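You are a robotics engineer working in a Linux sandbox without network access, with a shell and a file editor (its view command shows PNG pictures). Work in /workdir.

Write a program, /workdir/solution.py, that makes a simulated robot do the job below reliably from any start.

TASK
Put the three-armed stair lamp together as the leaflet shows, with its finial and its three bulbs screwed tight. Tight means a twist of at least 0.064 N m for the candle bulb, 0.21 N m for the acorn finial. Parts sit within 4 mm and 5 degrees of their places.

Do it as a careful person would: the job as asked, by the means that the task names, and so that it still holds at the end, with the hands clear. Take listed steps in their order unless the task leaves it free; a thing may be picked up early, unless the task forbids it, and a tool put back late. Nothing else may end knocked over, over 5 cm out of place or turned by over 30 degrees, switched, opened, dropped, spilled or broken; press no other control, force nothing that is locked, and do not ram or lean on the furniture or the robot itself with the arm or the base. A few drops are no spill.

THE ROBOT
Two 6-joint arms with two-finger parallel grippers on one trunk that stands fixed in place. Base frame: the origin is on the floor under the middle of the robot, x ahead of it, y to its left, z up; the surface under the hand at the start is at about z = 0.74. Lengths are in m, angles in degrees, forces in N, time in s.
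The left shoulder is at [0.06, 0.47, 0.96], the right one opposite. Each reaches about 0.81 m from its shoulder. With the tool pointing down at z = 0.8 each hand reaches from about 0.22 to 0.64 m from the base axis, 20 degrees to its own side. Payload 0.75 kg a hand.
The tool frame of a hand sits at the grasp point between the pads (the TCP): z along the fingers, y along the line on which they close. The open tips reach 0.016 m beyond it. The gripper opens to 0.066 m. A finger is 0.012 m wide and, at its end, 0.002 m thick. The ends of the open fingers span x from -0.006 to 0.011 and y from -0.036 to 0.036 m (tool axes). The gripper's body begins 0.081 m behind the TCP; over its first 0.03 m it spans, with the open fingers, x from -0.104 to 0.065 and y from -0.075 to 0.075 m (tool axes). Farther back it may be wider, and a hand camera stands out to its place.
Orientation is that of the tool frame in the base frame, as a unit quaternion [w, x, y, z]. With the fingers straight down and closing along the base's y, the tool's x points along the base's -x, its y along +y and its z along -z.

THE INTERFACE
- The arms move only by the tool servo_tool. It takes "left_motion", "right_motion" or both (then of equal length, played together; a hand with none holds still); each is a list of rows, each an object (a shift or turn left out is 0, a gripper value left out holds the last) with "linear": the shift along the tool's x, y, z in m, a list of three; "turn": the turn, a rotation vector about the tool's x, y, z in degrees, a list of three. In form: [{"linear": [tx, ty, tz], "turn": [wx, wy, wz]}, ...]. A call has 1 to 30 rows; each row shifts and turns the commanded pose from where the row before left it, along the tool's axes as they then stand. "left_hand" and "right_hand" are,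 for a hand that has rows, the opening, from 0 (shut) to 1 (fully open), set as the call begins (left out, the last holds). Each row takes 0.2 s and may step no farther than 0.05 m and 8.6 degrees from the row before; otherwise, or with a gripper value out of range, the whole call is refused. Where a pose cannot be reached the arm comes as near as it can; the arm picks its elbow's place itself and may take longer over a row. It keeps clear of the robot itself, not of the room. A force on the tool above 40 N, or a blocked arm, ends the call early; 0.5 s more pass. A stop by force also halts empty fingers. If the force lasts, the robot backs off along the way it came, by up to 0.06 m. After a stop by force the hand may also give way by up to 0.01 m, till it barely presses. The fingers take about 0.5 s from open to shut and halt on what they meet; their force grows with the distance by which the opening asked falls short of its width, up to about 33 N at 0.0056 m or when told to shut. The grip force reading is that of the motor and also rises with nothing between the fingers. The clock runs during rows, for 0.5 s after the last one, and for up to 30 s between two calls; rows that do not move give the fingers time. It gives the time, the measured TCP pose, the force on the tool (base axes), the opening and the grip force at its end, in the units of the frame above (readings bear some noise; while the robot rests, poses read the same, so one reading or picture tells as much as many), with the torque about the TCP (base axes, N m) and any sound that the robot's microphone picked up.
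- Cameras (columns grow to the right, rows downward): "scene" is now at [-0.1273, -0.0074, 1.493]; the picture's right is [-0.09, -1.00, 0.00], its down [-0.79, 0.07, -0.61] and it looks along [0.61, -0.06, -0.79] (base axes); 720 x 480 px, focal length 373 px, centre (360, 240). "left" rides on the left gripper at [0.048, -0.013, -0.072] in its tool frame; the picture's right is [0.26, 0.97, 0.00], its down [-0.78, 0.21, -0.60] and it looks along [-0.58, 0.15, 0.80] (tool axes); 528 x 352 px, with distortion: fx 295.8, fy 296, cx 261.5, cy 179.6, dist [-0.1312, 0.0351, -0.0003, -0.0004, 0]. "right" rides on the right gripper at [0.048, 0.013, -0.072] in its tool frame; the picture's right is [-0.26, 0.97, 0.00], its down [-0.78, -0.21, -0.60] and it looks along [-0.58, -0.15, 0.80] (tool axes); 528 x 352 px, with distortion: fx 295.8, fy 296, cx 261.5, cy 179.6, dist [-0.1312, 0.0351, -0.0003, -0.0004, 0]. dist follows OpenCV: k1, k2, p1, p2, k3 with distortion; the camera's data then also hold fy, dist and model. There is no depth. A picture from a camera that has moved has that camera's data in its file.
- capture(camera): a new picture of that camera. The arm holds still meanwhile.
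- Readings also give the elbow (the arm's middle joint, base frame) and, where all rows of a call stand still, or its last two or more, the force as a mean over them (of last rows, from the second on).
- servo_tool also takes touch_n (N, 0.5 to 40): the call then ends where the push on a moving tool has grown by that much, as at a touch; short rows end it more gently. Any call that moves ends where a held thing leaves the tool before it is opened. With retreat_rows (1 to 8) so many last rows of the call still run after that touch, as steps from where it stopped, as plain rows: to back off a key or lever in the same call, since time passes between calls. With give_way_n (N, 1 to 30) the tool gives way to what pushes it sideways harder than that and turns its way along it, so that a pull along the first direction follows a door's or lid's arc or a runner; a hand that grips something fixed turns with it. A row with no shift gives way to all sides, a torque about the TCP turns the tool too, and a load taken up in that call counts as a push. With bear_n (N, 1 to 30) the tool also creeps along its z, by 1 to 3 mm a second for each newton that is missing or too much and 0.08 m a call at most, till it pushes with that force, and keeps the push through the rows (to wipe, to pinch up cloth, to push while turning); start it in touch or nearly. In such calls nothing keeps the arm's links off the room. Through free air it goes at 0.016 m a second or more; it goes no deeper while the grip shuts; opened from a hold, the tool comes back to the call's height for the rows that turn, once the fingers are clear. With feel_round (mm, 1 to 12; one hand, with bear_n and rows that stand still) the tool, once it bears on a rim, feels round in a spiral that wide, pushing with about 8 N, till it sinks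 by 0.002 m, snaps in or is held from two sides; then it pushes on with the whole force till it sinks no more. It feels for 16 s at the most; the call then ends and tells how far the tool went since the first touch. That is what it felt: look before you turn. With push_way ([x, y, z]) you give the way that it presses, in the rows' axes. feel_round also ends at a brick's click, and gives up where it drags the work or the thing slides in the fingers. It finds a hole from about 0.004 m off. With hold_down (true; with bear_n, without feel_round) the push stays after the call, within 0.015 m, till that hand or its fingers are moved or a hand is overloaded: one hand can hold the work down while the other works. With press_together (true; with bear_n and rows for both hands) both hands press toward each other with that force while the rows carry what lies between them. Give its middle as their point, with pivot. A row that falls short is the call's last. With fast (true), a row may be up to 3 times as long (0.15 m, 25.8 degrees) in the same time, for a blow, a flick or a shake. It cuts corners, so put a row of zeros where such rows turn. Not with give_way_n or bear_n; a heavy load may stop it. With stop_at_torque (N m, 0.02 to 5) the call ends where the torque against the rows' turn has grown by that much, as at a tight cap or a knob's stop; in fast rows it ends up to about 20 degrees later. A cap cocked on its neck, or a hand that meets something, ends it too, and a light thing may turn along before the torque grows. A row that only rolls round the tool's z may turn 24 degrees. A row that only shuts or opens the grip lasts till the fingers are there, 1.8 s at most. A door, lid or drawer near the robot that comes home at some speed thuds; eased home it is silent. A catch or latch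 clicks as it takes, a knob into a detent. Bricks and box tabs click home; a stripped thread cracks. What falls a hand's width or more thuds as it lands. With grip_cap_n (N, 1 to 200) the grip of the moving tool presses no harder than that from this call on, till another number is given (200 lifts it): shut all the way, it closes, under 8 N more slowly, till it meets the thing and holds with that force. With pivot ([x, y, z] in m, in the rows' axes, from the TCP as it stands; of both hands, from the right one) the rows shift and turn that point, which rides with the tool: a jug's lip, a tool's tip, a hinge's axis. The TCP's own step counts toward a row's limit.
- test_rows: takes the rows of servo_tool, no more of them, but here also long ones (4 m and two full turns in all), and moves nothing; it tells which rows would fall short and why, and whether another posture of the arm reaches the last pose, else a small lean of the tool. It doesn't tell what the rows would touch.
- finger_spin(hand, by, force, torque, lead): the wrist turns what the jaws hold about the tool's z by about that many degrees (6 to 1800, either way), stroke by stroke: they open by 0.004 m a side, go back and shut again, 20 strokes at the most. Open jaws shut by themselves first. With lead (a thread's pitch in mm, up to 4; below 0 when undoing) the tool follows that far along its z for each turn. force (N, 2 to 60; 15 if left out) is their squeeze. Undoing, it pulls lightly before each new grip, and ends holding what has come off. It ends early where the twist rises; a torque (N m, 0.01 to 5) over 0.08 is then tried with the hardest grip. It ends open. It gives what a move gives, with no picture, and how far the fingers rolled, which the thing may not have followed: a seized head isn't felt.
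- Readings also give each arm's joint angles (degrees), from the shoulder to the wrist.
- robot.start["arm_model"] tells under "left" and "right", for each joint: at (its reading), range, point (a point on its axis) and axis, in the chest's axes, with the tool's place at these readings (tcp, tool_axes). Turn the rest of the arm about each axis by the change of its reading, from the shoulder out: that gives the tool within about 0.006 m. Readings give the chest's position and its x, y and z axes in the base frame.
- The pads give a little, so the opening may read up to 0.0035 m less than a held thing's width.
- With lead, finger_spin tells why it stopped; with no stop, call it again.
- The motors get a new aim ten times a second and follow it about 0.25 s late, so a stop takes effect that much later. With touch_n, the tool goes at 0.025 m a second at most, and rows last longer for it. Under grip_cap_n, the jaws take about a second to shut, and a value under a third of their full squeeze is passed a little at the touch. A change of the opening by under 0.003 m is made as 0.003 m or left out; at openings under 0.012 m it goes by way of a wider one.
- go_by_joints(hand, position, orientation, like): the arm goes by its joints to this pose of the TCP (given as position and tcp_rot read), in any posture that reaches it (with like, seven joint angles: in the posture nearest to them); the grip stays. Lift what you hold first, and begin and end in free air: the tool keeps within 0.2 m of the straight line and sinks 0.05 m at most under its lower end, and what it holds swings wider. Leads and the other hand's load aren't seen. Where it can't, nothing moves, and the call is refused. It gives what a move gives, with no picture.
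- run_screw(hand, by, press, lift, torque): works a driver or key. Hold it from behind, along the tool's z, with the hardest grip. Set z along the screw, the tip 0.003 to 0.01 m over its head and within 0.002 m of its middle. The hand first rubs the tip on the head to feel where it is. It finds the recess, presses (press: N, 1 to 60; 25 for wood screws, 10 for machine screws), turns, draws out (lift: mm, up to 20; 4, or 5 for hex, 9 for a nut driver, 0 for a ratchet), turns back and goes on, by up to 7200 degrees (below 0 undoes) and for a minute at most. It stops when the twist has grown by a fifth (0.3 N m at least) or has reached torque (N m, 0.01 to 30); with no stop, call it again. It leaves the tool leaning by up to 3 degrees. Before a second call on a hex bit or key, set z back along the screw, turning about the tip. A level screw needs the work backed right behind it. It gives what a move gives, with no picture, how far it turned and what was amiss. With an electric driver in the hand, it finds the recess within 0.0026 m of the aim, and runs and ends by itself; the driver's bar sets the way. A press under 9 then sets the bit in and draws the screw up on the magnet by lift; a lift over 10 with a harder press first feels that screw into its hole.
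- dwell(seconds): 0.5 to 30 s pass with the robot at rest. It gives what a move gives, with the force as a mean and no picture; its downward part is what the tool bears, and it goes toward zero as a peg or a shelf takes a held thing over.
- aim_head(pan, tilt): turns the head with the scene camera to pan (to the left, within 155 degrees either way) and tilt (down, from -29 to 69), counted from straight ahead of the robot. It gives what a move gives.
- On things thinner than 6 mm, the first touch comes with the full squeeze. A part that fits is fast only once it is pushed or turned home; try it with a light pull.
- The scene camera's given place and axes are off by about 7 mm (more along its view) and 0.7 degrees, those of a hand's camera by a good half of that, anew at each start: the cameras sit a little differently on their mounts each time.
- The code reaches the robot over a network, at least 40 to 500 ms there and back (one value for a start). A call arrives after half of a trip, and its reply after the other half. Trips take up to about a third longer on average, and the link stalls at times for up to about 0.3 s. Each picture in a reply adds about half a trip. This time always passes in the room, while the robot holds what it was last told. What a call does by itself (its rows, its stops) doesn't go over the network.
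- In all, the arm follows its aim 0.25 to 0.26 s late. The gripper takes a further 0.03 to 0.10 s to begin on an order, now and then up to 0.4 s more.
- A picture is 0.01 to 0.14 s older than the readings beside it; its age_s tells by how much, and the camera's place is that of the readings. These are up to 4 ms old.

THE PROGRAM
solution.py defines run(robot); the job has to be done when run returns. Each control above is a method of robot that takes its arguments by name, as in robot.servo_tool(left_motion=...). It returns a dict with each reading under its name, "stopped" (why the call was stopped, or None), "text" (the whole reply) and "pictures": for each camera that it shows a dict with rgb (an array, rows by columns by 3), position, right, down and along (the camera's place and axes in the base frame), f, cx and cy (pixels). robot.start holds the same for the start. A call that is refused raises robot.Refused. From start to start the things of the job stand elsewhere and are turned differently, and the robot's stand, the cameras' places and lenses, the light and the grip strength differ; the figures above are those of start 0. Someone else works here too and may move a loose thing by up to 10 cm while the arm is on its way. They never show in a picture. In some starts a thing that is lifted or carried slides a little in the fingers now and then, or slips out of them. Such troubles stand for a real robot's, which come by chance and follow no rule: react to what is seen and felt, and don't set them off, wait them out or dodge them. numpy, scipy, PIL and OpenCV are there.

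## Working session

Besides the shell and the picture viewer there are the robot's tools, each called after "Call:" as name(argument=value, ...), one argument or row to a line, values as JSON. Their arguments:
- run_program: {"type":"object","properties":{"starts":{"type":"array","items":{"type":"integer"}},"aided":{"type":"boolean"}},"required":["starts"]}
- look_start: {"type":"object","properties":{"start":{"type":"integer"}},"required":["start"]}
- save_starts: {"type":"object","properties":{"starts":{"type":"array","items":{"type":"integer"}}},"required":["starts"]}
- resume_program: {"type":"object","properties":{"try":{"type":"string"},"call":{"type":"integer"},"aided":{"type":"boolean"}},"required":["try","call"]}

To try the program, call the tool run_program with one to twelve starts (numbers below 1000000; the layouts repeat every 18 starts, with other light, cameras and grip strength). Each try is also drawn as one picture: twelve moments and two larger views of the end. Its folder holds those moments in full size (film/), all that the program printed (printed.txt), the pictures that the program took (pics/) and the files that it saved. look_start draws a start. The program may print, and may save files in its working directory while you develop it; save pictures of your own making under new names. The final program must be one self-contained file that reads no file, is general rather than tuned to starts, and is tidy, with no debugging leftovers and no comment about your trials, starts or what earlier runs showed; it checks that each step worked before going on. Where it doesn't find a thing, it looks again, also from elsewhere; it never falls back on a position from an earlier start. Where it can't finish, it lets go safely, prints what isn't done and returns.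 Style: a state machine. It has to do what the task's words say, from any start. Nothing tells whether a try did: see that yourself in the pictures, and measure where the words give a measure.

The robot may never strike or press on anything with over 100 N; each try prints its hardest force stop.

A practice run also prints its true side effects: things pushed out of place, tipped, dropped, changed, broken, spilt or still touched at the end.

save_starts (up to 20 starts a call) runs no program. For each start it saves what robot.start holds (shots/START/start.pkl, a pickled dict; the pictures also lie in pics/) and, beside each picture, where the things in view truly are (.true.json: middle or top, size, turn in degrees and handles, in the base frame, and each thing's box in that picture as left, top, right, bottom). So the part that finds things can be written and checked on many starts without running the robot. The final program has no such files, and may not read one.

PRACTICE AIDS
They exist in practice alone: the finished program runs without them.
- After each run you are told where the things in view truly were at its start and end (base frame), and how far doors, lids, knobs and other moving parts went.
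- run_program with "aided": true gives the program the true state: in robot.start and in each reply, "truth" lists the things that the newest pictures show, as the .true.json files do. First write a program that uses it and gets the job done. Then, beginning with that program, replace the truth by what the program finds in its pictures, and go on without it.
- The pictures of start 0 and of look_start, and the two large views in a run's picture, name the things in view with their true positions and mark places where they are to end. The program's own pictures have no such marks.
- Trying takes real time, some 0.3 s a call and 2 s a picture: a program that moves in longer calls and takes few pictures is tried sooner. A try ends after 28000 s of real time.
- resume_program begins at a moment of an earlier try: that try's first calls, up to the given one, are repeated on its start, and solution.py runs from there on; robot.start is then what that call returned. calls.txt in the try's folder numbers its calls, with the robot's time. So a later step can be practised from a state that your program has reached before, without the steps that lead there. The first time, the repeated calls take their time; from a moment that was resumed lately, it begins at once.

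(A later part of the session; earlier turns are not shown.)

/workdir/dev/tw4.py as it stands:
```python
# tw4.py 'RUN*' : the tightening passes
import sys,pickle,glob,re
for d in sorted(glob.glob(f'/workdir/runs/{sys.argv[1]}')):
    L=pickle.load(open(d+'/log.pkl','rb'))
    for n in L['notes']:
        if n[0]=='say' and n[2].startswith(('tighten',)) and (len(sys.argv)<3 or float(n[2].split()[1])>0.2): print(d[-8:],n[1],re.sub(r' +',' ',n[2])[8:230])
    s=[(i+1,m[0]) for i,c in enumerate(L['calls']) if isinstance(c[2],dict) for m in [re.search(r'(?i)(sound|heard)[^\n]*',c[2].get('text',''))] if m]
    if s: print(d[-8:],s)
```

Call:
run_program(
  starts=[156,157,158,159,160,161,162,163,164,165,166,211],
  aided=true,
)

```text
start 156: the program ran to its end; ended at 1706 s after 928 calls; force stops 0; side effects: none; picture: runs/040_start156/film.png
truly, at the start (base frame, m): lamp foot middle [0.413, 0.08, 0.834], turned 115.0 degrees; lamp arm middle [0.428, 0.544, 0.771], turned -140.0 degrees; fluted shade middle [0.259, -0.119, 0.78], turned -97.0 degrees; lamp arm middle [0.437, 0.368, 0.785], turned -6.0 degrees; fluted shade middle [0.583, -0.216, 0.78], turned -152.0 degrees; lamp arm middle [0.538, 0.481, 0.771], turned -85.0 degrees; fluted shade middle [0.288, -0.267, 0.78], turned 153.0 degrees; hub cover middle [0.286, 0.348, 0.754], turned -104.0 degrees; turned column middle [0.278, 0.246, 0.77], turned 36.0 degrees; candle bulb middle [0.51, -0.362, 0.753], turned -180.0 degrees; candle bulb middle [0.264, -0.004, 0.753], turned 108.0 degrees; candle bulb middle [0.487, -0.231, 0.753], turned 167.0 degrees; acorn finial middle [0.352, -0.362, 0.754], turned -91.0 degrees; bulb holder middle [0.39, -0.2, 0.75], turned -90.0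 degrees; leaflet middle [0.641, 0.078, 0.873], turned -92.0 degrees; arm holder middle [0.431, 0.369, 0.757], turned -96.0 degrees
truly, at the end (base frame, m): lamp foot middle [0.351, 0.152, 0.834], turned 118.0 degrees; lamp arm middle [0.413, 0.112, 0.824], turned -33.0 degrees; fluted shade middle [0.442, 0.091, 0.865], turned -130.0 degrees; lamp arm middle [0.285, 0.118, 0.824], turned -153.0 degrees; fluted shade middle [0.254, 0.102, 0.865], turned 153.0 degrees; lamp arm middle [0.355, 0.225, 0.824], turned 87.0 degrees; fluted shade middle [0.357, 0.26, 0.865], turned -12.0 degrees; hub cover middle [0.351, 0.152, 0.842], turned 173.0 degrees; turned column middle [0.351, 0.152, 0.886], turned 20.0 degrees; candle bulb middle [0.443, 0.092, 0.879], turned -130.0 degrees; candle bulb middle [0.356, 0.261, 0.879], turned 11.0 degrees; candle bulb middle [0.254, 0.102, 0.879], turned -56.0 degrees; acorn finial middle [0.351, 0.152, 0.935], turned 160.0 degrees; arm holder middle [0.431, 0.369, 0.757], turned -96.0 degrees; bulb holder middle [0.39, -0.198, 0.75], turned -90.0 degrees
Setback: the cover does not seem to sit in its place.
Setback: the right arm did not get where it was sent: stopped (right hand): the held thing left the tool; the commanded pose is now the measured one.
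The lamp is together.

start 157: the program ran to its end; ended at 1717 s after 1059 calls; force stops 0; side effects: none; picture: runs/040_start157/film.png
truly, at the start (base frame, m): lamp foot middle [0.487, 0.113, 0.834], turned -99.0 degrees; lamp arm middle [0.561, 0.499, 0.779], turned -92.0 degrees; fluted shade middle [0.335, 0.03, 0.78], turned -22.0 degrees; lamp arm middle [0.352, 0.285, 0.771], turned -129.0 degrees; fluted shade middle [0.329, -0.257, 0.78], turned 63.0 degrees; lamp arm middle [0.521, 0.279, 0.779], turned 4.0 degrees; fluted shade middle [0.555, -0.056, 0.78], turned -90.0 degrees; hub cover middle [0.311, 0.136, 0.754], turned -87.0 degrees; turned column middle [0.35, 0.422, 0.77], turned 72.0 degrees; candle bulb middle [0.465, -0.038, 0.753], turned 172.0 degrees; candle bulb middle [0.343, -0.072, 0.753], turned -15.0 degrees; candle bulb middle [0.343, -0.155, 0.753], turned -65.0 degrees; acorn finial middle [0.456, -0.387, 0.754], turned -22.0 degrees; bulb holder middle [0.44, -0.2, 0.75], turned -90.0 degrees
truly, at the end (base frame, m): lamp foot middle [0.344, 0.104, 0.834], turned -99.0 degrees; lamp arm middle [0.298, 0.046, 0.824], turned -129.0 degrees; fluted shade middle [0.307, 0.206, 0.865], turned -91.0 degrees; lamp arm middle [0.417, 0.093, 0.824], turned -8.0 degrees; fluted shade middle [0.452, 0.089, 0.865], turned -95.0 degrees; lamp arm middle [0.319, 0.173, 0.824], turned 110.0 degrees; fluted shade middle [0.276, 0.018, 0.865], turned -111.0 degrees; hub cover middle [0.344, 0.104, 0.842], turned -91.0 degrees; turned column middle [0.344, 0.103, 0.886], turned 14.0 degrees; candle bulb middle [0.276, 0.019, 0.879], turned -164.0 degrees; candle bulb middle [0.307, 0.206, 0.879], turned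 46.0 degrees; candle bulb middle [0.452, 0.088, 0.879], turned -113.0 degrees; acorn finial middle [0.344, 0.104, 0.935], turned -166.0 degrees; arm holder middle [0.503, 0.386, 0.757], turned -83.0 degrees; bulb holder middle [0.44, -0.2, 0.75], turned -90.0 degrees
The lamp is together.

start 158: the program ran to its end; ended at 2049 s after 1180 calls; force stops 0; side effects: none; picture: runs/040_start158/film.png
truly, at the start (base frame, m): lamp foot middle [0.476, -0.004, 0.834], turned 156.0 degrees; lamp arm middle [0.522, 0.422, 0.771], turned 166.0 degrees; fluted shade middle [0.524, -0.15, 0.78], turned -123.0 degrees; lamp arm middle [0.514, 0.291, 0.785], turned -3.0 degrees; fluted shade middle [0.523, -0.308, 0.78], turned -3.0 degrees; lamp arm middle [0.519, 0.201, 0.765], turned 133.0 degrees; fluted shade middle [0.346, -0.181, 0.78], turned -178.0 degrees; hub cover middle [0.348, 0.252, 0.754], turned 81.0 degrees; turned column middle [0.329, 0.427, 0.77], turned 95.0 degrees; candle bulb middle [0.72, -0.294, 0.753], turned -75.0 degrees; candle bulb middle [0.315, 0.061, 0.753], turned -146.0 degrees; candle bulb middle [0.333, -0.331, 0.753], turned 114.0 degrees; acorn finial middle [0.585, -0.228, 0.754], turned -31.0 degrees; bulb holder middle [0.44, -0.25, 0.75], turned -90.0 degrees; arm holder middle [0.509, 0.291, 0.757], turned -93.0 degrees; leaflet middle [0.701, 0.022, 0.873], turned -90.0 degrees
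truly, at the end (base frame, m): lamp foot middle [0.345, 0.065, 0.834], turned 148.0 degrees; lamp arm middle [0.312, 0.131, 0.824], turned 116.0 degrees; fluted shade middle [0.286, -0.027, 0.865], turned 69.0 degrees; lamp arm middle [0.305, 0.003, 0.824], turned -123.0 degrees; fluted shade middle [0.454, 0.062, 0.865], turned 146.0 degrees; lamp arm middle [0.419, 0.062, 0.824], turned -2.0 degrees; fluted shade middle [0.296, 0.162, 0.865], turned 43.0 degrees; hub cover middle [0.346, 0.064, 0.842], turned 98.0 degrees; turned column middle [0.346, 0.064, 0.886], turned 66.0 degrees; candle bulb middle [0.296, 0.162, 0.879], turned 155.0 degrees; candle bulb middle [0.286, -0.027, 0.879], turned -99.0 degrees; candle bulb middle [0.454, 0.061, 0.879], turned -118.0 degrees; acorn finial middle [0.345, 0.065, 0.935], turned -155.0 degrees; bulb holder middle [0.44, -0.25, 0.75], turned -90.0 degrees; arm holder middle [0.509, 0.292, 0.757], turned -93.0 degrees
Setback: the bulb is not where it was.
Setback: the shade does not seem to sit in its place.
The lamp is together.

start 159: the program ran to its end; ended at 1671 s after 1076 calls; force stops 0; side effects: none; picture: runs/040_start159/film.png
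truly, at the start (base frame, m): lamp foot middle [0.446, 0.074, 0.834], turned 4.0 degrees; lamp arm middle [0.316, 0.454, 0.771], turned -10.0 degrees; fluted shade middle [0.308, -0.09, 0.78], turned 114.0 degrees; lamp arm middle [0.45, 0.342, 0.785], turned 0.0 degrees; fluted shade middle [0.267, -0.307, 0.78], turned -42.0 degrees; lamp arm middle [0.453, 0.17, 0.759], turned 174.0 degrees; fluted shade middle [0.623, -0.351, 0.78], turned 56.0 degrees; hub cover middle [0.268, 0.2, 0.754], turned -171.0 degrees; turned column middle [0.456, 0.567, 0.77], turned 90.0 degrees; candle bulb middle [0.45, -0.046, 0.753], turned -109.0 degrees; candle bulb middle [0.579, -0.201, 0.753], turned -20.0 degrees; candle bulb middle [0.41, -0.374, 0.753], turned -109.0 degrees; acorn finial middle [0.382, -0.046, 0.754], turned -99.0 degrees; arm holder middle [0.444, 0.342, 0.757], turned -90.0 degrees; bulb holder middle [0.39, -0.2, 0.75], turned -90.0 degrees; leaflet middle [0.654, 0.08, 0.873], turned -90.0 degrees
truly, at the end (base frame, m): lamp foot middle [0.326, 0.095, 0.834], turned -7.0 degrees; lamp arm middle [0.258, 0.066, 0.824], turned -157.0 degrees; fluted shade middle [0.342, 0.204, 0.865], turned -118.0 degrees; lamp arm middle [0.337, 0.169, 0.824], turned 81.0 degrees; fluted shade middle [0.414, 0.03, 0.865], turned 177.0 degrees; lamp arm middle [0.385, 0.051, 0.824], turned -37.0 degrees; fluted shade middle [0.226, 0.053, 0.865], turned 94.0 degrees; hub cover middle [0.327, 0.095, 0.842], turned -60.0 degrees; turned column middle [0.326, 0.095, 0.886], turned 11.0 degrees; candle bulb middle [0.342, 0.203, 0.879], turned 81.0 degrees; candle bulb middle [0.414, 0.03, 0.879], turned -64.0 degrees; candle bulb middle [0.226, 0.053, 0.879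], turned -177.0 degrees; acorn finial middle [0.326, 0.095, 0.935], turned -147.0 degrees; arm holder middle [0.444, 0.342, 0.757], turned -90.0 degrees; bulb holder middle [0.39, -0.2, 0.75], turned -90.0 degrees
The lamp is together.

start 160: the program ran to its end; ended at 1788 s after 977 calls; force stops 0; side effects: none; picture: runs/040_start160/film.png
truly, at the start (base frame, m): lamp foot middle [0.47, 0.019, 0.834], turned -4.0 degrees; lamp arm middle [0.487, 0.461, 0.771], turned 104.0 degrees; fluted shade middle [0.349, -0.119, 0.78], turned -75.0 degrees; lamp arm middle [0.533, 0.263, 0.779], turned 64.0 degrees; fluted shade middle [0.584, -0.273, 0.78], turned -172.0 degrees; lamp arm middle [0.363, 0.443, 0.771], turned 21.0 degrees; fluted shade middle [0.383, -0.4, 0.78], turned -89.0 degrees; hub cover middle [0.335, 0.265, 0.754], turned -157.0 degrees; turned column middle [0.299, 0.102, 0.77], turned 32.0 degrees; candle bulb middle [0.648, -0.394, 0.753], turned 136.0 degrees; candle bulb middle [0.549, -0.156, 0.753], turned -31.0 degrees; candle bulb middle [0.31, -0.277, 0.753], turned 93.0 degrees; acorn finial middle [0.333, 0.0, 0.754], turned 106.0 degrees; bulb holder middle [0.44, -0.25, 0.75], turned -90.0 degrees; arm holder middle [0.489, 0.3, 0.757], turned -90.0 degrees; leaflet middle [0.704, 0.03, 0.873], turned -90.0 degrees
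truly, at the end (base frame, m): lamp foot middle [0.355, 0.128, 0.834], turned 1.0 degrees; lamp arm middle [0.419, 0.091, 0.824], turned -30.0 degrees; fluted shade middle [0.353, 0.237, 0.865], turned 136.0 degrees; lamp arm middle [0.354, 0.202, 0.824], turned 91.0 degrees; fluted shade middle [0.449, 0.073, 0.865], turned -68.0 degrees; lamp arm middle [0.293, 0.088, 0.824], turned -147.0 degrees; fluted shade middle [0.264, 0.069, 0.865], turned 121.0 degrees; hub cover middle [0.355, 0.127, 0.842], turned 82.0 degrees; turned column middle [0.355, 0.128, 0.886], turned -36.0 degrees; candle bulb middle [0.263, 0.069, 0.879], turned 1.0 degrees; candle bulb middle [0.353, 0.237, 0.879], turned 34.0 degrees; candle bulb middle [0.45, 0.073, 0.879], turned -98.0 degrees; acorn finial middle [0.355, 0.128, 0.935], turned 119.0 degrees; arm holder middle [0.489, 0.3, 0.757], turned -90.0 degrees; bulb holder middle [0.44, -0.25, 0.75], turned -90.0 degrees
The lamp is together.

start 161: the program ran to its end; ended at 1725 s after 1019 calls; force stops 0; side effects: none; picture: runs/040_start161/film.png
truly, at the start (base frame, m): lamp foot middle [0.381, -0.095, 0.834], turned -90.0 degrees; lamp arm middle [0.493, 0.416, 0.771], turned -13.0 degrees; fluted shade middle [0.507, -0.127, 0.78], turned -63.0 degrees; lamp arm middle [0.49, 0.043, 0.771], turned -171.0 degrees; fluted shade middle [0.709, -0.311, 0.78], turned -50.0 degrees; lamp arm middle [0.481, 0.188, 0.785], turned -1.0 degrees; fluted shade middle [0.558, -0.33, 0.78], turned 129.0 degrees; hub cover middle [0.33, 0.073, 0.754], turned 82.0 degrees; turned column middle [0.33, 0.163, 0.77], turned 176.0 degrees; candle bulb middle [0.329, -0.298, 0.753], turned -87.0 degrees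; candle bulb middle [0.6, -0.428, 0.753], turned 126.0 degrees; candle bulb middle [0.368, -0.409, 0.753], turned 139.0 degrees; acorn finial middle [0.325, -0.207, 0.754], turned -93.0 degrees; leaflet middle [0.678, 0.019, 0.873], turned -93.0 degrees; bulb holder middle [0.44, -0.3, 0.75], turned -90.0 degrees; arm holder middle [0.477, 0.268, 0.757], turned -91.0 degrees
truly, at the end (base frame, m): lamp foot middle [0.334, 0.077, 0.834], turned -102.0 degrees; lamp arm middle [0.284, 0.023, 0.824], turned -134.0 degrees; fluted shade middle [0.259, -0.003, 0.865], turned -34.0 degrees; lamp arm middle [0.407, 0.061, 0.824], turned -12.0 degrees; fluted shade middle [0.304, 0.182, 0.865], turned -66.0 degrees; lamp arm middle [0.313, 0.148, 0.824], turned 106.0 degrees; fluted shade middle [0.442, 0.054, 0.865], turned 85.0 degrees; hub cover middle [0.334, 0.077, 0.842], turned 53.0 degrees; turned column middle [0.334, 0.077, 0.886], turned -141.0 degrees; candle bulb middle [0.303, 0.181, 0.879], turned -114.0 degrees; candle bulb middle [0.259, -0.002, 0.879], turned -18.0 degrees; candle bulb middle [0.441, 0.054, 0.879], turned 147.0 degrees; acorn finial middle [0.334, 0.077, 0.935], turned -151.0 degrees; bulb holder middle [0.44, -0.3, 0.75], turned -90.0 degrees; arm holder middle [0.476, 0.268, 0.757], turned -91.0 degrees
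The lamp is together.

start 162: the program ran to its end; ended at 1646 s after 961 calls; force stops 0; side effects: none; picture: runs/040_start162/film.png
truly, at the start (base frame, m): lamp foot middle [0.487, 0.046, 0.834], turned 165.0 degrees; lamp arm middle [0.449, 0.46, 0.771], turned -177.0 degrees; fluted shade middle [0.613, -0.27, 0.78], turned 29.0 degrees; lamp arm middle [0.494, 0.286, 0.785], turned 1.0 degrees; fluted shade middle [0.708, -0.379, 0.78], turned -138.0 degrees; lamp arm middle [0.606, 0.316, 0.771], turned 85.0 degrees; fluted shade middle [0.451, -0.441, 0.78], turned 42.0 degrees; hub cover middle [0.334, 0.236, 0.754], turned -26.0 degrees; turned column middle [0.288, 0.383, 0.77], turned -8.0 degrees; candle bulb middle [0.349, 0.032, 0.753], turned -142.0 degrees; candle bulb middle [0.326, -0.117, 0.753], turned -102.0 degrees; candle bulb middle [0.331, -0.273, 0.753], turned -106.0 degrees; acorn finial middle [0.316, -0.209, 0.754], turned -31.0 degrees; bulb holder middle [0.44, -0.25, 0.75], turned -90.0 degrees; arm holder middle [0.489, 0.286, 0.757], turned -89.0 degrees
truly, at the end (base frame, m): lamp foot middle [0.356, 0.085, 0.834], turned 176.0 degrees; lamp arm middle [0.351, 0.011, 0.824], turned -94.0 degrees; fluted shade middle [0.348, -0.024, 0.865], turned 69.0 degrees; lamp arm middle [0.421, 0.119, 0.824], turned 28.0 degrees; fluted shade middle [0.453, 0.135, 0.865], turned -143.0 degrees; lamp arm middle [0.295, 0.126, 0.824], turned 145.0 degrees; fluted shade middle [0.267, 0.147, 0.865], turned -83.0 degrees; hub cover middle [0.356, 0.085, 0.842], turned -14.0 degrees; turned column middle [0.355, 0.085, 0.886], turned -26.0 degrees; candle bulb middle [0.348, -0.024, 0.879], turned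 -130.0 degrees; candle bulb middle [0.453, 0.135, 0.879], turned -29.0 degrees; candle bulb middle [0.266, 0.147, 0.879], turned -164.0 degrees; acorn finial middle [0.356, 0.085, 0.935], turned -125.0 degrees; arm holder middle [0.489, 0.286, 0.757], turned -89.0 degrees; bulb holder middle [0.44, -0.25, 0.75], turned -90.0 degrees
The lamp is together.

start 163: the program ran to its end; ended at 1731 s after 981 calls; force stops 0; side effects: none; picture: runs/040_start163/film.png
truly, at the start (base frame, m): lamp foot middle [0.422, 0.01, 0.834], turned -83.0 degrees; lamp arm middle [0.49, 0.486, 0.771], turned -86.0 degrees; fluted shade middle [0.323, -0.254, 0.78], turned 109.0 degrees; lamp arm middle [0.608, 0.325, 0.771], turned -104.0 degrees; fluted shade middle [0.424, -0.478, 0.78], turned -167.0 degrees; lamp arm middle [0.342, 0.342, 0.771], turned -9.0 degrees; fluted shade middle [0.646, -0.287, 0.78], turned 163.0 degrees; hub cover middle [0.331, 0.211, 0.754], turned 173.0 degrees; turned column middle [0.385, 0.465, 0.77], turned 95.0 degrees; candle bulb middle [0.341, -0.346, 0.753], turned -113.0 degrees; candle bulb middle [0.506, -0.178, 0.753], turned -121.0 degrees; candle bulb middle [0.324, -0.134, 0.753], turned -10.0 degrees; acorn finial middle [0.544, 0.053, 0.754], turned 158.0 degrees; arm holder middle [0.462, 0.297, 0.757], turned -89.0 degrees; bulb holder middle [0.44, -0.25, 0.75], turned -90.0 degrees; leaflet middle [0.704, 0.03, 0.873], turned -90.0 degrees
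truly, at the end (base frame, m): lamp foot middle [0.337, 0.065, 0.834], turned -89.0 degrees; lamp arm middle [0.411, 0.067, 0.824], turned 1.0 degrees; fluted shade middle [0.282, 0.159, 0.865], turned -70.0 degrees; lamp arm middle [0.301, 0.0, 0.824], turned -120.0 degrees; fluted shade middle [0.445, 0.068, 0.865], turned 73.0 degrees; lamp arm middle [0.3, 0.128, 0.824], turned 120.0 degrees; fluted shade middle [0.283, -0.03, 0.865], turned 68.0 degrees; hub cover middle [0.337, 0.065, 0.842], turned -142.0 degrees; turned column middle [0.338, 0.065, 0.886], turned 54.0 degrees; candle bulb middle [0.446, 0.068, 0.879], turned -45.0 degrees; candle bulb middle [0.283, -0.03, 0.879], turned -35.0 degrees; candle bulb middle [0.282, 0.159, 0.879], turned -141.0 degrees; acorn finial middle [0.337, 0.065, 0.935], turned 160.0 degrees; arm holder middle [0.462, 0.297, 0.757], turned -89.0 degrees; bulb holder middle [0.44, -0.25, 0.75], turned -90.0 degrees
Setback: the left arm did not get where it was sent: stopped (left hand): the held thing left the tool; the commanded pose is now the measured one.
The lamp is together.

start 164: the program ran to its end; ended at 1832 s after 1192 calls; force stops 0; side effects: none; picture: runs/040_start164/film.png
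truly, at the start (base frame, m): lamp foot middle [0.5, 0.068, 0.834], turned -180.0 degrees; lamp arm middle [0.497, 0.438, 0.771], turned -147.0 degrees; fluted shade middle [0.324, -0.114, 0.78], turned -110.0 degrees; lamp arm middle [0.506, 0.298, 0.779], turned -13.0 degrees; fluted shade middle [0.515, -0.206, 0.78], turned -102.0 degrees; lamp arm middle [0.321, 0.212, 0.771], turned -109.0 degrees; fluted shade middle [0.582, -0.114, 0.78], turned 35.0 degrees; hub cover middle [0.335, 0.408, 0.754], turned -26.0 degrees; turned column middle [0.356, 0.512, 0.77], turned 24.0 degrees; candle bulb middle [0.365, -0.026, 0.753], turned -73.0 degrees; candle bulb middle [0.303, -0.237, 0.753], turned -59.0 degrees; candle bulb middle [0.305, 0.078, 0.753], turned 163.0 degrees; acorn finial middle [0.577, -0.307, 0.754], turned 26.0 degrees; bulb holder middle [0.44, -0.15, 0.75], turned -90.0 degrees; arm holder middle [0.486, 0.285, 0.757], turned -84.0 degrees; leaflet middle [0.686, 0.158, 0.873], turned -89.0 degrees
truly, at the end (base frame, m): lamp foot middle [0.351, 0.088, 0.834], turned -177.0 degrees; lamp arm middle [0.284, 0.121, 0.824], turned 154.0 degrees; fluted shade middle [0.356, -0.021, 0.865], turned -33.0 degrees; lamp arm middle [0.413, 0.128, 0.824], turned 32.0 degrees; fluted shade middle [0.252, 0.135, 0.865], turned 24.0 degrees; lamp arm middle [0.355, 0.014, 0.824], turned -87.0 degrees; fluted shade middle [0.442, 0.147, 0.865], turned 138.0 degrees; hub cover middle [0.35, 0.089, 0.842], turned -37.0 degrees; turned column middle [0.35, 0.088, 0.886], turned -34.0 degrees; candle bulb middle [0.357, -0.021, 0.879], turned 162.0 degrees; candle bulb middle [0.443, 0.147, 0.879], turned -63.0 degrees; candle bulb middle [0.253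, 0.136, 0.879], turned -141.0 degrees; acorn finial middle [0.351, 0.088, 0.935], turned 133.0 degrees; arm holder middle [0.486, 0.285, 0.757], turned -84.0 degrees; bulb holder middle [0.44, -0.15, 0.75], turned -90.0 degrees
Setback: the arm cannot be set down as it is held.
Setback: the arm cannot be set down as it is held.
Setback: the right hand has run into something.
Setback: the shade does not seem to sit in its place.
Setback: the shade does not seem to sit in its place.
The lamp is together.

start 165: the program ran to its end; ended at 1550 s after 959 calls; force stops 0; side effects: none; picture: runs/040_start165/film.png
truly, at the start (base frame, m): lamp foot middle [0.478, -0.056, 0.834], turned -175.0 degrees; lamp arm middle [0.534, 0.471, 0.771], turned 132.0 degrees; fluted shade middle [0.587, -0.435, 0.78], turned -66.0 degrees; lamp arm middle [0.5, 0.308, 0.785], turned -3.0 degrees; fluted shade middle [0.323, -0.21, 0.78], turned -28.0 degrees; lamp arm middle [0.495, 0.228, 0.785], turned -3.0 degrees; fluted shade middle [0.474, -0.44, 0.78], turned -93.0 degrees; hub cover middle [0.388, 0.108, 0.754], turned 29.0 degrees; turned column middle [0.355, 0.347, 0.77], turned -175.0 degrees; candle bulb middle [0.33, -0.085, 0.753], turned 153.0 degrees; candle bulb middle [0.61, -0.324, 0.753], turned -8.0 degrees; candle bulb middle [0.327, -0.362, 0.753], turned 149.0 degrees; acorn finial middle [0.618, -0.235, 0.754], turned -15.0 degrees; leaflet middle [0.686, 0.054, 0.873], turned -91.0 degrees; arm holder middle [0.494, 0.308, 0.757], turned -93.0 degrees; bulb holder middle [0.44, -0.25, 0.75], turned -90.0 degrees
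truly, at the end (base frame, m): lamp foot middle [0.354, 0.09, 0.834], turned -175.0 degrees; lamp arm middle [0.288, 0.122, 0.824], turned 154.0 degrees; fluted shade middle [0.361, -0.019, 0.865], turned -156.0 degrees; lamp arm middle [0.36, 0.016, 0.824], turned -86.0 degrees; fluted shade middle [0.445, 0.151, 0.865], turned -84.0 degrees; lamp arm middle [0.415, 0.132, 0.824], turned 35.0 degrees; fluted shade middle [0.257, 0.137, 0.865], turned 175.0 degrees; hub cover middle [0.354, 0.089, 0.842], turned 163.0 degrees; turned column middle [0.354, 0.09, 0.886], turned 154.0 degrees; candle bulb middle [0.444, 0.152, 0.879], turned 41.0 degrees; candle bulb middle [0.256, 0.137, 0.879], turned -165.0 degrees; candle bulb middle [0.362, -0.019, 0.879], turned 101.0 degrees; acorn finial middle [0.354, 0.09, 0.935], turned 165.0 degrees; arm holder middle [0.494, 0.308, 0.757], turned -93.0 degrees; bulb holder middle [0.44, -0.25, 0.75], turned -90.0 degrees
The lamp is together.

start 166: the program ran to its end; ended at 1949 s after 940 calls; force stops 0; side effects: none; picture: runs/040_start166/film.png
truly, at the start (base frame, m): lamp foot middle [0.502, 0.116, 0.834], turned -96.0 degrees; lamp arm middle [0.532, 0.587, 0.771], turned -83.0 degrees; fluted shade middle [0.532, -0.027, 0.78], turned 49.0 degrees; lamp arm middle [0.523, 0.428, 0.779], turned -98.0 degrees; fluted shade middle [0.329, -0.226, 0.78], turned -43.0 degrees; lamp arm middle [0.39, 0.543, 0.771], turned 48.0 degrees; fluted shade middle [0.604, -0.134, 0.78], turned 178.0 degrees; hub cover middle [0.327, 0.306, 0.754], turned -3.0 degrees; turned column middle [0.43, 0.259, 0.77], turned -61.0 degrees; candle bulb middle [0.369, -0.011, 0.753], turned -69.0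 degrees; candle bulb middle [0.361, -0.097, 0.753], turned -87.0 degrees; candle bulb middle [0.456, -0.317, 0.753], turned 140.0 degrees; acorn finial middle [0.531, -0.173, 0.754], turned 4.0 degrees; bulb holder middle [0.44, -0.15, 0.75], turned -90.0 degrees; arm holder middle [0.47, 0.416, 0.757], turned -94.0 degrees; leaflet middle [0.704, 0.13, 0.873], turned -90.0 degrees
truly, at the end (base frame, m): lamp foot middle [0.374, 0.12, 0.834], turned -94.0 degrees; lamp arm middle [0.341, 0.186, 0.824], turned 117.0 degrees; fluted shade middle [0.324, 0.216, 0.865], turned -90.0 degrees; lamp arm middle [0.333, 0.058, 0.824], turned -123.0 degrees; fluted shade middle [0.482, 0.114, 0.865], turned 133.0 degrees; lamp arm middle [0.447, 0.116, 0.824], turned -2.0 degrees; fluted shade middle [0.314, 0.028, 0.865], turned 145.0 degrees; hub cover middle [0.374, 0.12, 0.842], turned -8.0 degrees; turned column middle [0.373, 0.12, 0.886], turned -54.0 degrees; candle bulb middle [0.315, 0.028, 0.879], turned -155.0 degrees; candle bulb middle [0.325, 0.217, 0.879], turned 27.0 degrees; candle bulb middle [0.483, 0.115, 0.879], turned -115.0 degrees; acorn finial middle [0.374, 0.12, 0.935], turned -157.0 degrees; arm holder middle [0.47, 0.416, 0.757], turned -94.0 degrees; bulb holder middle [0.44, -0.15, 0.75], turned -90.0 degrees
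Setback: the left hand was stopped: stopped in row 9 (left hand): the held thing left the tool; the commanded pose is now the measured one.
The lamp is together.

start 211: the program ran to its end; ended at 2227 s after 1136 calls; force stops 0; side effects: none; picture: runs/040_start211/film.png
truly, at the start (base frame, m): lamp foot middle [0.487, 0.113, 0.834], turned -99.0 degrees; lamp arm middle [0.561, 0.499, 0.779], turned -92.0 degrees; fluted shade middle [0.335, 0.03, 0.78], turned -22.0 degrees; lamp arm middle [0.352, 0.285, 0.771], turned -129.0 degrees; fluted shade middle [0.329, -0.257, 0.78], turned 63.0 degrees; lamp arm middle [0.521, 0.279, 0.779], turned 4.0 degrees; fluted shade middle [0.555, -0.056, 0.78], turned -90.0 degrees; hub cover middle [0.311, 0.136, 0.754], turned -87.0 degrees; turned column middle [0.35, 0.422, 0.77], turned 72.0 degrees; candle bulb middle [0.465, -0.038, 0.753], turned 172.0 degrees; candle bulb middle [0.343, -0.072, 0.753], turned -15.0 degrees; candle bulb middle [0.343, -0.155, 0.753], turned -65.0 degrees; acorn finial middle [0.456, -0.387, 0.754], turned -22.0 degrees; bulb holder middle [0.44, -0.2, 0.75], turned -90.0 degrees; arm holder middle [0.503, 0.386, 0.757], turned -83.0 degrees; leaflet middle [0.704, 0.08, 0.873], turned -90.0 degrees
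truly, at the end (base frame, m): lamp foot middle [0.346, 0.104, 0.834], turned -99.0 degrees; lamp arm middle [0.419, 0.093, 0.824], turned -9.0 degrees; fluted shade middle [0.308, 0.206, 0.865], turned 88.0 degrees; lamp arm middle [0.321, 0.173, 0.824], turned 110.0 degrees; fluted shade middle [0.454, 0.087, 0.865], turned -115.0 degrees; lamp arm middle [0.299, 0.047, 0.824], turned -130.0 degrees; fluted shade middle [0.276, 0.021, 0.865], turned -115.0 degrees; hub cover middle [0.346, 0.104, 0.842], turned -46.0 degrees; turned column middle [0.346, 0.104, 0.886], turned 31.0 degrees; candle bulb middle [0.276, 0.021, 0.879], turned -12.0 degrees; candle bulb middle [0.309, 0.206, 0.879], turned 13.0 degrees; candle bulb middle [0.454, 0.087, 0.879], turned -110.0 degrees; acorn finial middle [0.346, 0.104, 0.935], turned 150.0 degrees; arm holder middle [0.498, 0.384, 0.757], turned -81.0 degrees; bulb holder middle [0.44, -0.2, 0.75], turned -90.0 degrees
Setback: the left hand was stopped: stopped in row 6 (left hand): the held thing left the tool; the commanded pose is now the measured one.
Setback: the arm does not find its way in.
Setback: the arm does not find its way in.
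The lamp is together.
```

```bash
cd /workdir && python3 dev/tw4.py '040*' | tail -14 | cut -c1-200; for r in 156 158 164; do echo == $r; python3 dev/brief.py 040_start$r | grep -B1 -A2 '!!' | cut -c1-220; done
```

```text
start164 837 0.16 [0. 0.13 0.22] 24.9 24.8 [([0.251, 0.134, 0.879], -136.0, 0, [0.842, 0.916])]
start164 935 0.16 [0. 0.17 0.26] 24.8 24.6 [([0.355, -0.02, 0.879], 162.0, 0, [0.842, 0.916])]
start165 505 0.31 [0. 0.36 0.45] 27.8 27.8 [([0.354, 0.09, 0.935], 168.0, 0, [0.916, 0.954])]
start165 589 0.16 [0. 0.28 0.36] 25.0 25.0 [([0.256, 0.137, 0.879], -166.0, 0, [0.842, 0.916])]
start165 680 0.16 [0. 0.17 0.05 0.24 0.27] 25.0 25.0 [([0.367, -0.019, 0.879], 104.0, 0, [0.842, 0.916])]
start165 794 0.16 [0. 0.13 0.25] 25.0 25.0 [([0.443, 0.152, 0.879], 43.0, 0, [0.842, 0.916])]
start166 536 0.31 [0. 0.36 0.3 ] 27.8 27.8 [([0.373, 0.119, 0.935], -156.0, 0, [0.916, 0.954])]
start166 626 0.16 [0. 0.22 0.25] 25.3 25.3 [([0.314, 0.028, 0.879], -154.0, 0, [0.842, 0.916])]
start166 703 0.16 [0. 0.17 0.18] 25.3 25.3 [([0.324, 0.216, 0.879], 31.0, 0, [0.842, 0.916])]
start166 790 0.16 [0. 0.13 0.17 0.2 ] 25.0 25.0 [([0.482, 0.115, 0.879], -113.0, 0, [0.842, 0.916])]
start211 725 0.31 [0. 0.35 0.41] 27.8 27.8 [([0.346, 0.104, 0.935], 150.0, 0, [0.916, 0.954])]
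start211 804 0.16 [0. 0.14 0.21] 24.4 24.4 [([0.309, 0.206, 0.879], 16.0, 0, [0.842, 0.916])]
start211 883 0.16 [0. 0.25 0.22] 24.8 24.8 [([0.279, 0.019, 0.879], -9.0, 0, [0.842, 0.916])]
start211 970 0.16 [0. 0.29 0.31] 24.8 24.8 [([0.454, 0.085, 0.879], -110.0, 0, [0.842, 0.916])]
== 156
234 arm 9 l p20 y180 c0.81 push [1.19 0.19 1.89]
251 cover 10 l p-15 y45 c0.13 ->foot(351,141) c0.43 relT [0.33 0.62 3.65] lean 2/0 !!294 the cover does not seem to sit in its place
300 column 14 l p0 y240 c0.11 ->foot(351,141) c0.06 relT [-0.82 -0.19 1.04] lean 0/0
336 finial 15 r p45 y0 c1.42 ->foot(351,141) c0.69 relT [-0.17 -1.21 9.23] lean 0/0
--
776 shade 4 r p-30 y270 c0.51 ->arm(254,93) c0.5 relT [-1.04 -0.39 0.05] lean 1/0
816 shade 5 r p-45 y45 c0.67 ->arm(444,86) c1.15 !!828 the right arm did not get where it was sent: stopped (right ha
835 shade 5 l p-60 y165 c0.57 ->arm(357,251) c1.76 relT [-0.27 -0.41 -2.19] lean 1/0
877 shade 6 r p-45 y285 c1.08 ->arm(443,84) c1.32 relT [0.12 0.24 -0.21] lean 2/0
== 158
56 site [350. 60.] cost 20.78 False ['bulb']
56 bulb 11 l p-90 y180 c0.65 !!62 the bulb is not where it was
68 site [350. 60.] cost 17.85 False ['bulb']
68 bulb 11 l p82 y0 c0.67 ->None(375,392) c0.69 relT  lean 86/86
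--
887 bulb 11 l p0 y195 c0.51
943 shade 6 r p8 y30 c0.02 ->arm(290,-24) c0.09 relF [-6.95 -2.56 3.29] lean 2/20 !!1002 the shade does not seem to sit in its place
1010 shade 5 r p-45 y0 c0.76 ->arm(300,165) c1.44 relT [0.42 0.31 0.11] lean 1/0
1055 shade 4 r p-45 y105 c0.9 ->arm(457,65) c0.98 relT [1.08 0.28 -1.84] lean 0/0
== 164
119 site [350. 90.] cost 11.79 False ['arm']
119 arm 7 r p-45 y30 c1.27 !!133 the arm cannot be set down as it is held !!134 the arm cannot be set down as it is held ->None(303,178) c4.77 relF  lean 0/57
157 site [350. 90.] cost 11.8 False ['arm']
157 arm 7 l p-75 y105 c0.41 ->None(432,622) c0.39 relT  lean 56/57
--
788 bulb 13 l p0 y285 c0.21
840 bulb 12 r p60 y0 c2.28 !!849 the right hand has run into something [survey 852]
856 bulb 12 r p68 y0 c0.87 ->arm(362,-17) c10.28 relT [-0.96 -0.92 8.51] lean 2/0
887 bulb 12 r p0 y270 c1.51
938 shade 5 r p-30 y135 c0.48 ->arm(249,134) c0.74 relT [-0.19 -0.89 -0.95] lean 1/0
998 shade 4 r p-22 y240 c0.39 ->arm(353,-20) c0.34 relT [-2.01 1.59 1.41] lean 10/13 !!1036 the shade does not seem to sit in its place
1040 shade 4 l p-15 y225 c0.55 ->arm(437,156) c0.18 relT [-0.65 -0.89 2.37] lean 13/16 !!1103 the shade does not seem to sit in its place
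1107 shade 6 r p-15 y105 c0.1 ->arm(355,-20) c0.24 relT [-0.3 0.53 -1.65] lean 1/0
1145 shade 4 l p0 y270 c0.44 ->arm(442,147) c0.07 relT [-0.42 0.79 -3.01] lean 0/0
```

```bash
cd /workdir && python3 dev/lg.py 040_start158 943 1010 | cut -c1-230 | head -50; echo; python3 dev/lg.py 040_start164 998 1107 | cut -c1-200 | head -80
```

```text
943 STATE choose_job
943 STATE take
943 take shade 6 right pitch 7.5 yaw 30.0 cost 0.02 [34.4  47.58 63.81  0.54 62.29  8.05]
953 settled [ 0.04 -0.01  0.1   0.29  0.22 -0.16]
954 grip 57.0 58.0
956 in hand [-0.06 -0.15  0.11  0.53  0.13  0.12] sag [-0.03  1.39  0.84 -0.02  0.05  0.3 ]
956 STATE set_down
956 put shade on arm [289.96 -23.66 828.68] cost 0.09 [61.75 27.84 81.1   2.18 65.43 -6.12]
959   seen [  0.05  -3.98 111.6 ] virtual [  2.42  -3.26 111.95] tilt [-0.31  0.24  0.32] F [-4.99 -0.83  0.18] e 0.6
963   seen [-0.26  0.64 18.46] virtual [ 0.93  1.17 18.41] tilt [-0.3  -0.1  -0.07] F [ 4.25  0.81 -1.75] e 0.9
970   hover [ 0.62 -0.69  9.78] virtual [ 0.72 -0.63  9.78] tilt [-0.36  0.13 -0.34] F [ 4.68  0.02 -0.45] e 0.7
971   pressed [-1.75  0.29  4.93] virtual [-0.02 -0.01  3.75] tilt [-0.18 -0.38 -0.2 ] F [-1.4   0.02  3.92] e 1.2
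972   seen [-2.65 -0.05  5.05] virtual [0.25 0.24 3.82] tilt [-0.09 -0.59 -0.25] F [-1.4   0.02  3.92] e 1.2
973   borne [-3.01  0.43  5.88] virtual [1.53 0.24 1.12] tilt [ 0.15 -0.34  0.08] F [ 3.28  0.28 -1.94] e 0.8
974   seen [-5.87 -0.8   5.76] virtual [-0.1  -0.52  0.66] tilt [ 1.12 -2.02  0.08] F [ 3.27  0.28 -1.95] e 0.8
977   seen [-7.71 -0.74 19.81] virtual [-6.34 -0.07 19.7 ] tilt [ 1.32 -2.66  0.01] F [-1.22 -0.93 -2.48] e 0.7
981   seen [ 0.58  1.58 18.41] virtual [ 2.28  2.17 18.38] tilt [-0.24  0.11 -0.17] F [ 4.83  0.48 -1.86] e 0.9
985   hover [-0.08  0.05  9.87] virtual [0.05 0.1  9.87] tilt [-0.15 -0.13 -0.84] F [-0.2   0.11 -0.2 ] e 0.2
986   pressed [-0.32 -0.43  4.16] virtual [ 0.25 -0.09  3.76] tilt [-0.03 -0.62 -0.75] F [-1.26  0.58  6.21] e 1.9
987   seen [-2.   -0.98  4.44] virtual [-0.36 -0.05  4.04] tilt [ 0.22 -1.05 -0.78] F [-1.25  0.58  6.22] e 1.9
988   pressed [-4.23 -1.09  3.73] virtual [-0.07 -0.06 -2.54] tilt [ 0.49 -1.92 -0.77] F [ 0.02  1.03 13.4 ] e 3.9
989   borne [-3.   -0.46  3.91] virtual [ 1.44  0.11 -0.14] tilt [ 0.34 -0.52  0.12] F [-2.45 -1.17  0.94] e 0.5
990   seen [-4.41 -1.62  3.79] virtual [ 1.   -0.44 -0.28] tilt [ 0.58 -1.13  0.01] F [-2.45 -1.16  0.94] e 0.5
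991   pressed [-4.27 -1.38  3.29] virtual [-0.14 -0.09 -2.95] tilt [ 0.95 -1.97  0.1 ] F [-1.88 -1.17  5.54] e 1.6
992   borne [ 0.53 -0.55  3.26] virtual [ 1.73  0.15 -1.14] tilt [0.28 0.86 0.35] F [ 1.97 -0.84 -2.03] e 0.6
993   seen [-3.61 -1.48  3.14] virtual [-1.42 -0.53 -1.34] tilt [ 1.69 -1.78  0.21] F [ 1.96 -0.84 -2.03] e 0.6
994   pressed [-3.63 -0.86  2.61] virtual [-0.28 -0.12 -2.9 ] tilt [ 2.1  -2.78  0.16] F [-4.22 -0.79  3.27] e 1.1
995   borne [-2.19 -1.56  2.57] virtual [ 1.88  0.09 -2.29] tilt [0.53 1.03 0.65] F [-0.55 -0.97  0.41] e 0.4
996   seen [-5.54 -2.37  2.44] virtual [-0.38 -0.08 -2.45] tilt [ 1.42 -0.93  0.59] F [-0.55 -0.97  0.41] e 0.4
997   seen [-6.93 -2.41  2.69] virtual [-1.69 -0.33 -2.34] tilt [ 1.85 -1.99  0.54] F [-0.55 -0.97  0.41] e 0.4
997 STATE let_go
1002 released False [-6.95 -2.56  3.29] 2.04 [([0.284, -0.034, 0.871], -74.0, 20, [0.819, 0.922])]
1002 TROUBLE the shade does not seem to sit in its place
1002 STATE recover
1003 STATE choose_job
1003 STATE inspect
1010 STATE choose_job
1010 STATE take
1010 take shade 5 right pitch -45.0 yaw 0.0 cost 0.76 [33.32 51.89 72.23 24.62 96.27 30.22]

998 STATE choose_job
998 STATE fasten
998 STATE choose_job
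998 STATE take
998 take shade 4 right pitch -22.5 yaw 240.0 cost 0.39 [ 29.71  52.99  56.07  16.91  51.84 141.98]
1007 settled [ 0.04  0.33 -0.1  -0.06 -0.53  0.17]
1008 grip 57.4 58.0
1010 in hand [-0.3   0.35 -0.09 -0.44 -0.42  0.04] sag [-0.06  1.52  0.71 -0.46  0.2   0.26]
1010 STATE set_down
1010 put shade on arm [353.38 -19.5  829.79] cost 0.34 [ 64.62  35.71  70.88 -21.97  69.37 -94.43]
1018   seen [  0.3    0.4  112.46] virtual [ -2.73   2.76 112.42] tilt [-0.19 -0.06  0.28] F [-5.96  2.39 -0.21] e 0.8
1022   seen [ 2.05 -0.11 20.37] virtual [ 0.13  0.58 20.57] tilt [-0.14  0.05 -0.18] F [ 4.48 -2.2  -1.4 ] e 0.9
1027   hover [-0.02  0.48  9.33] virtual [-0.13  0.65  9.31] tilt [0.28 0.43 0.11] F [-0.42 -0.67  1.11] e 0.4
1028   pressed [-0.77 -0.48  3.49] virtual [0.   0.06 3.67] tilt [0.69 0.37 0.56] F [-2.94  1.12  4.14] e 1.3
1029   seen [ 0.71 -0.3   3.77] virtual [-0.33  0.32  4.15] tilt [ 1.33 -0.12  0.57] F [-2.94  1.12  4.14] e 1.3
1030   pressed [-5.43 -4.97  0.3 ] virtual [ 0.09 -0.04 -3.03] tilt [1.63 0.4  1.26] F [-2.8  -0.24  7.07] e 2.3
1031   seen [-1.79  0.29  0.77] virtual [ 1.87  4.79 -2.59] tilt [ 5.46 -2.32  1.15] F [-2.8  -0.24  7.07] e 2.3
1031 STATE let_go
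1036 released True [-2.01  1.59  1.41] 10.28 [([0.35, -0.02, 0.87], -40.0, 13, [0.821, 0.918])]
1036 TROUBLE the shade does not seem to sit in its place
1036 STATE recover
1037 STATE choose_job
1037 STATE inspect
1040 STATE choose_job
1040 STATE take
1040 take shade 4 left pitch -15.0 yaw 225.0 cost 0.55 [  68.26   35.05   73.22  -26.91   56.78 -129.37]
1051 settled [ 0.4  -0.19 -0.18  0.31 -0.23 -0.2 ]
1052 grip 58.1 58.0
1054 in hand [ 0.5  -0.61 -0.03  0.68  0.54 -0.13] sag [-0.09  1.46  1.09  0.5  -0.39 -0.39]
1054 STATE set_down
1054 put shade on arm [437.   155.57 826.59] cost 0.18 [ 46.28  35.23  70.7  -15.64  79.03 -66.23]
1057   seen [  1.16  -2.22 111.44] virtual [  1.13  -1.2  111.79] tilt [0.07 0.02 0.16] F [ 0.85 -6.81 -0.67] e 0.9
1061   seen [ 0.28  0.12 17.74] virtual [ 0.62  0.72 17.71] tilt [ 0.36  0.02 -0.19] F [-0.28  3.67 -1.41] e 0.6
1064   hover [0.25 0.25 9.76] virtual [0.2  0.29 9.76] tilt [ 0.28 -0.08  0.21] F [ 0.37 -1.01  0.41] e 0.2
1065   pressed [ 0.79 -0.26  5.17] virtual [-0.06 -0.04  3.76] tilt [ 0.02 -0.51  0.13] F [-0.12 -1.27  7.8 ] e 2.2
1066   seen [2.54 0.69 5.28] virtual [2.05 1.6  3.78] tilt [ 1.44 -1.68  0.12] F [-0.12 -1.27  7.8 ] e 2.2
1067   borne [-0.54 -0.68  5.38] virtual [-0.72  0.93  1.64] tilt [-0.28 -0.27  0.04] F [ 1.26 -0.92  6.31] e 1.8
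1068   seen [-0.2   8.34  5.28] virtual [-0.37 10.33  1.53] tilt [-0.09 -0.96  4.78] F [ 1.33 -0.79  6.31] e 1.8
1071   seen [ 0.71 10.98 17.39] virtual [ 0.71 11.84 17.47] tilt [ 0.23 -0.15  4.76] F [-0.   -0.81 -3.1 ] e 0.8
1075   seen [-0.9  -1.2  18.08] virtual [-0.49 -0.51 18.21] tilt [-0.71 -0.36 -0.32] F [ 0.6  -1.31  0.81] e 0.3
1079   hover [-0.23 -0.31  9.09] virtual [-0.28 -0.3   9.09] tilt [-0.76 -0.48 -0.32] F [ 0.49 -0.54  0.4 ] e 0.2
1080   pressed [ 0.51 -0.5   5.77] virtual [ 0.08 -0.28  3.72] tilt [-0.87 -0.61 -0.22] F [ 0.03 -0.49  2.1 ] e 0.6
1081   seen [-0.3  -0.75  5.42] virtual [-0.3  -0.15  3.58] tilt [-0.91 -0.38 -0.24] F [ 0.03 -0.49  2.1 ] e 0.6
1082   borne [1.79 1.43 4.61] virtual [-0.72  0.99  1.7 ] tilt [-0.04 -0.04 -0.08] F [0.84 3.12 2.7 ] e 0.9
1083   seen [-2.07 -1.13  4.71] virtual [-4.06 -1.03  1.65] tilt [-2.59  2.37 -0.13] F [0.83 3.11 2.7 ] e 0.9
1086   seen [-1.39 -0.63 17.99] virtual [-1.16 -0.02 17.89] tilt [-1.52  2.19 -0.2 ] F [ 0.54  0.27 -3.1 ] e 0.9
1089   seen [-0.16 -0.58 19.04] virtual [ 0.02 -0.04 19.14] tilt [-0.37  0.06  0.16] F [ 1.   -0.27  1.41] e 0.5
1092   hover [ 0.19 -0.2  10.39] virtual [ 0.11 -0.19 10.39] tilt [-0.38 -0.04 -0.14] F [ 0.42 -0.26  0.3 ] e 0.2
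1093   pressed [2.12 1.63 5.09] virtual [0.35 0.2  3.73] tilt [-0.25 -0.25 -0.35] F [ 1.19 -1.45  4.51] e 1.3
1094   seen [-1.18 -0.75  4.92] virtual [-2.58 -1.64  3.59] tilt [-2.61  1.69 -0.49] F [ 1.18 -1.45  4.51] e 1.3
1095   borne [2.19 1.04 4.52] virtual [-0.81  0.87  1.25] tilt [ 0.32 -0.01  0.22] F [0.48 2.16 3.  ] e 0.8
1096   seen [-2.33 -1.65  4.28] virtual [-4.83 -1.29  0.93] tilt [-3.08  3.06  0.2 ] F [0.48 2.16 3.  ] e 0.8
1097   pressed [ 5.68  2.64 -0.03] virtual [-0.04 -0.08 -2.65] tilt [-2.85  3.12  0.16] F [0.41 1.13 5.4 ] e 1.5
1098   seen [-0.25 -1.21  0.64] virtual [-5.7  -3.24 -1.88] tilt [-7.09  6.92  0.01] F [0.41 1.13 5.4 ] e 1.5
1098 STATE let_go
1103 released True [-0.65 -0.89  2.37] 13.42 [([0.447, 0.152, 0.87], 48.0, 16, [0.821, 0.919])]
1103 TROUBLE the shade does not seem to sit in its place
1103 STATE recover
1104 STATE choose_job
1104 STATE inspect
1107 STATE choose_job
1107 STATE take
1107 take shade 6 right pitch -15.0 yaw 105.0 cost 0.1 [ 57.56  35.79  87.5   -8.69  66.97 -43.58]
```

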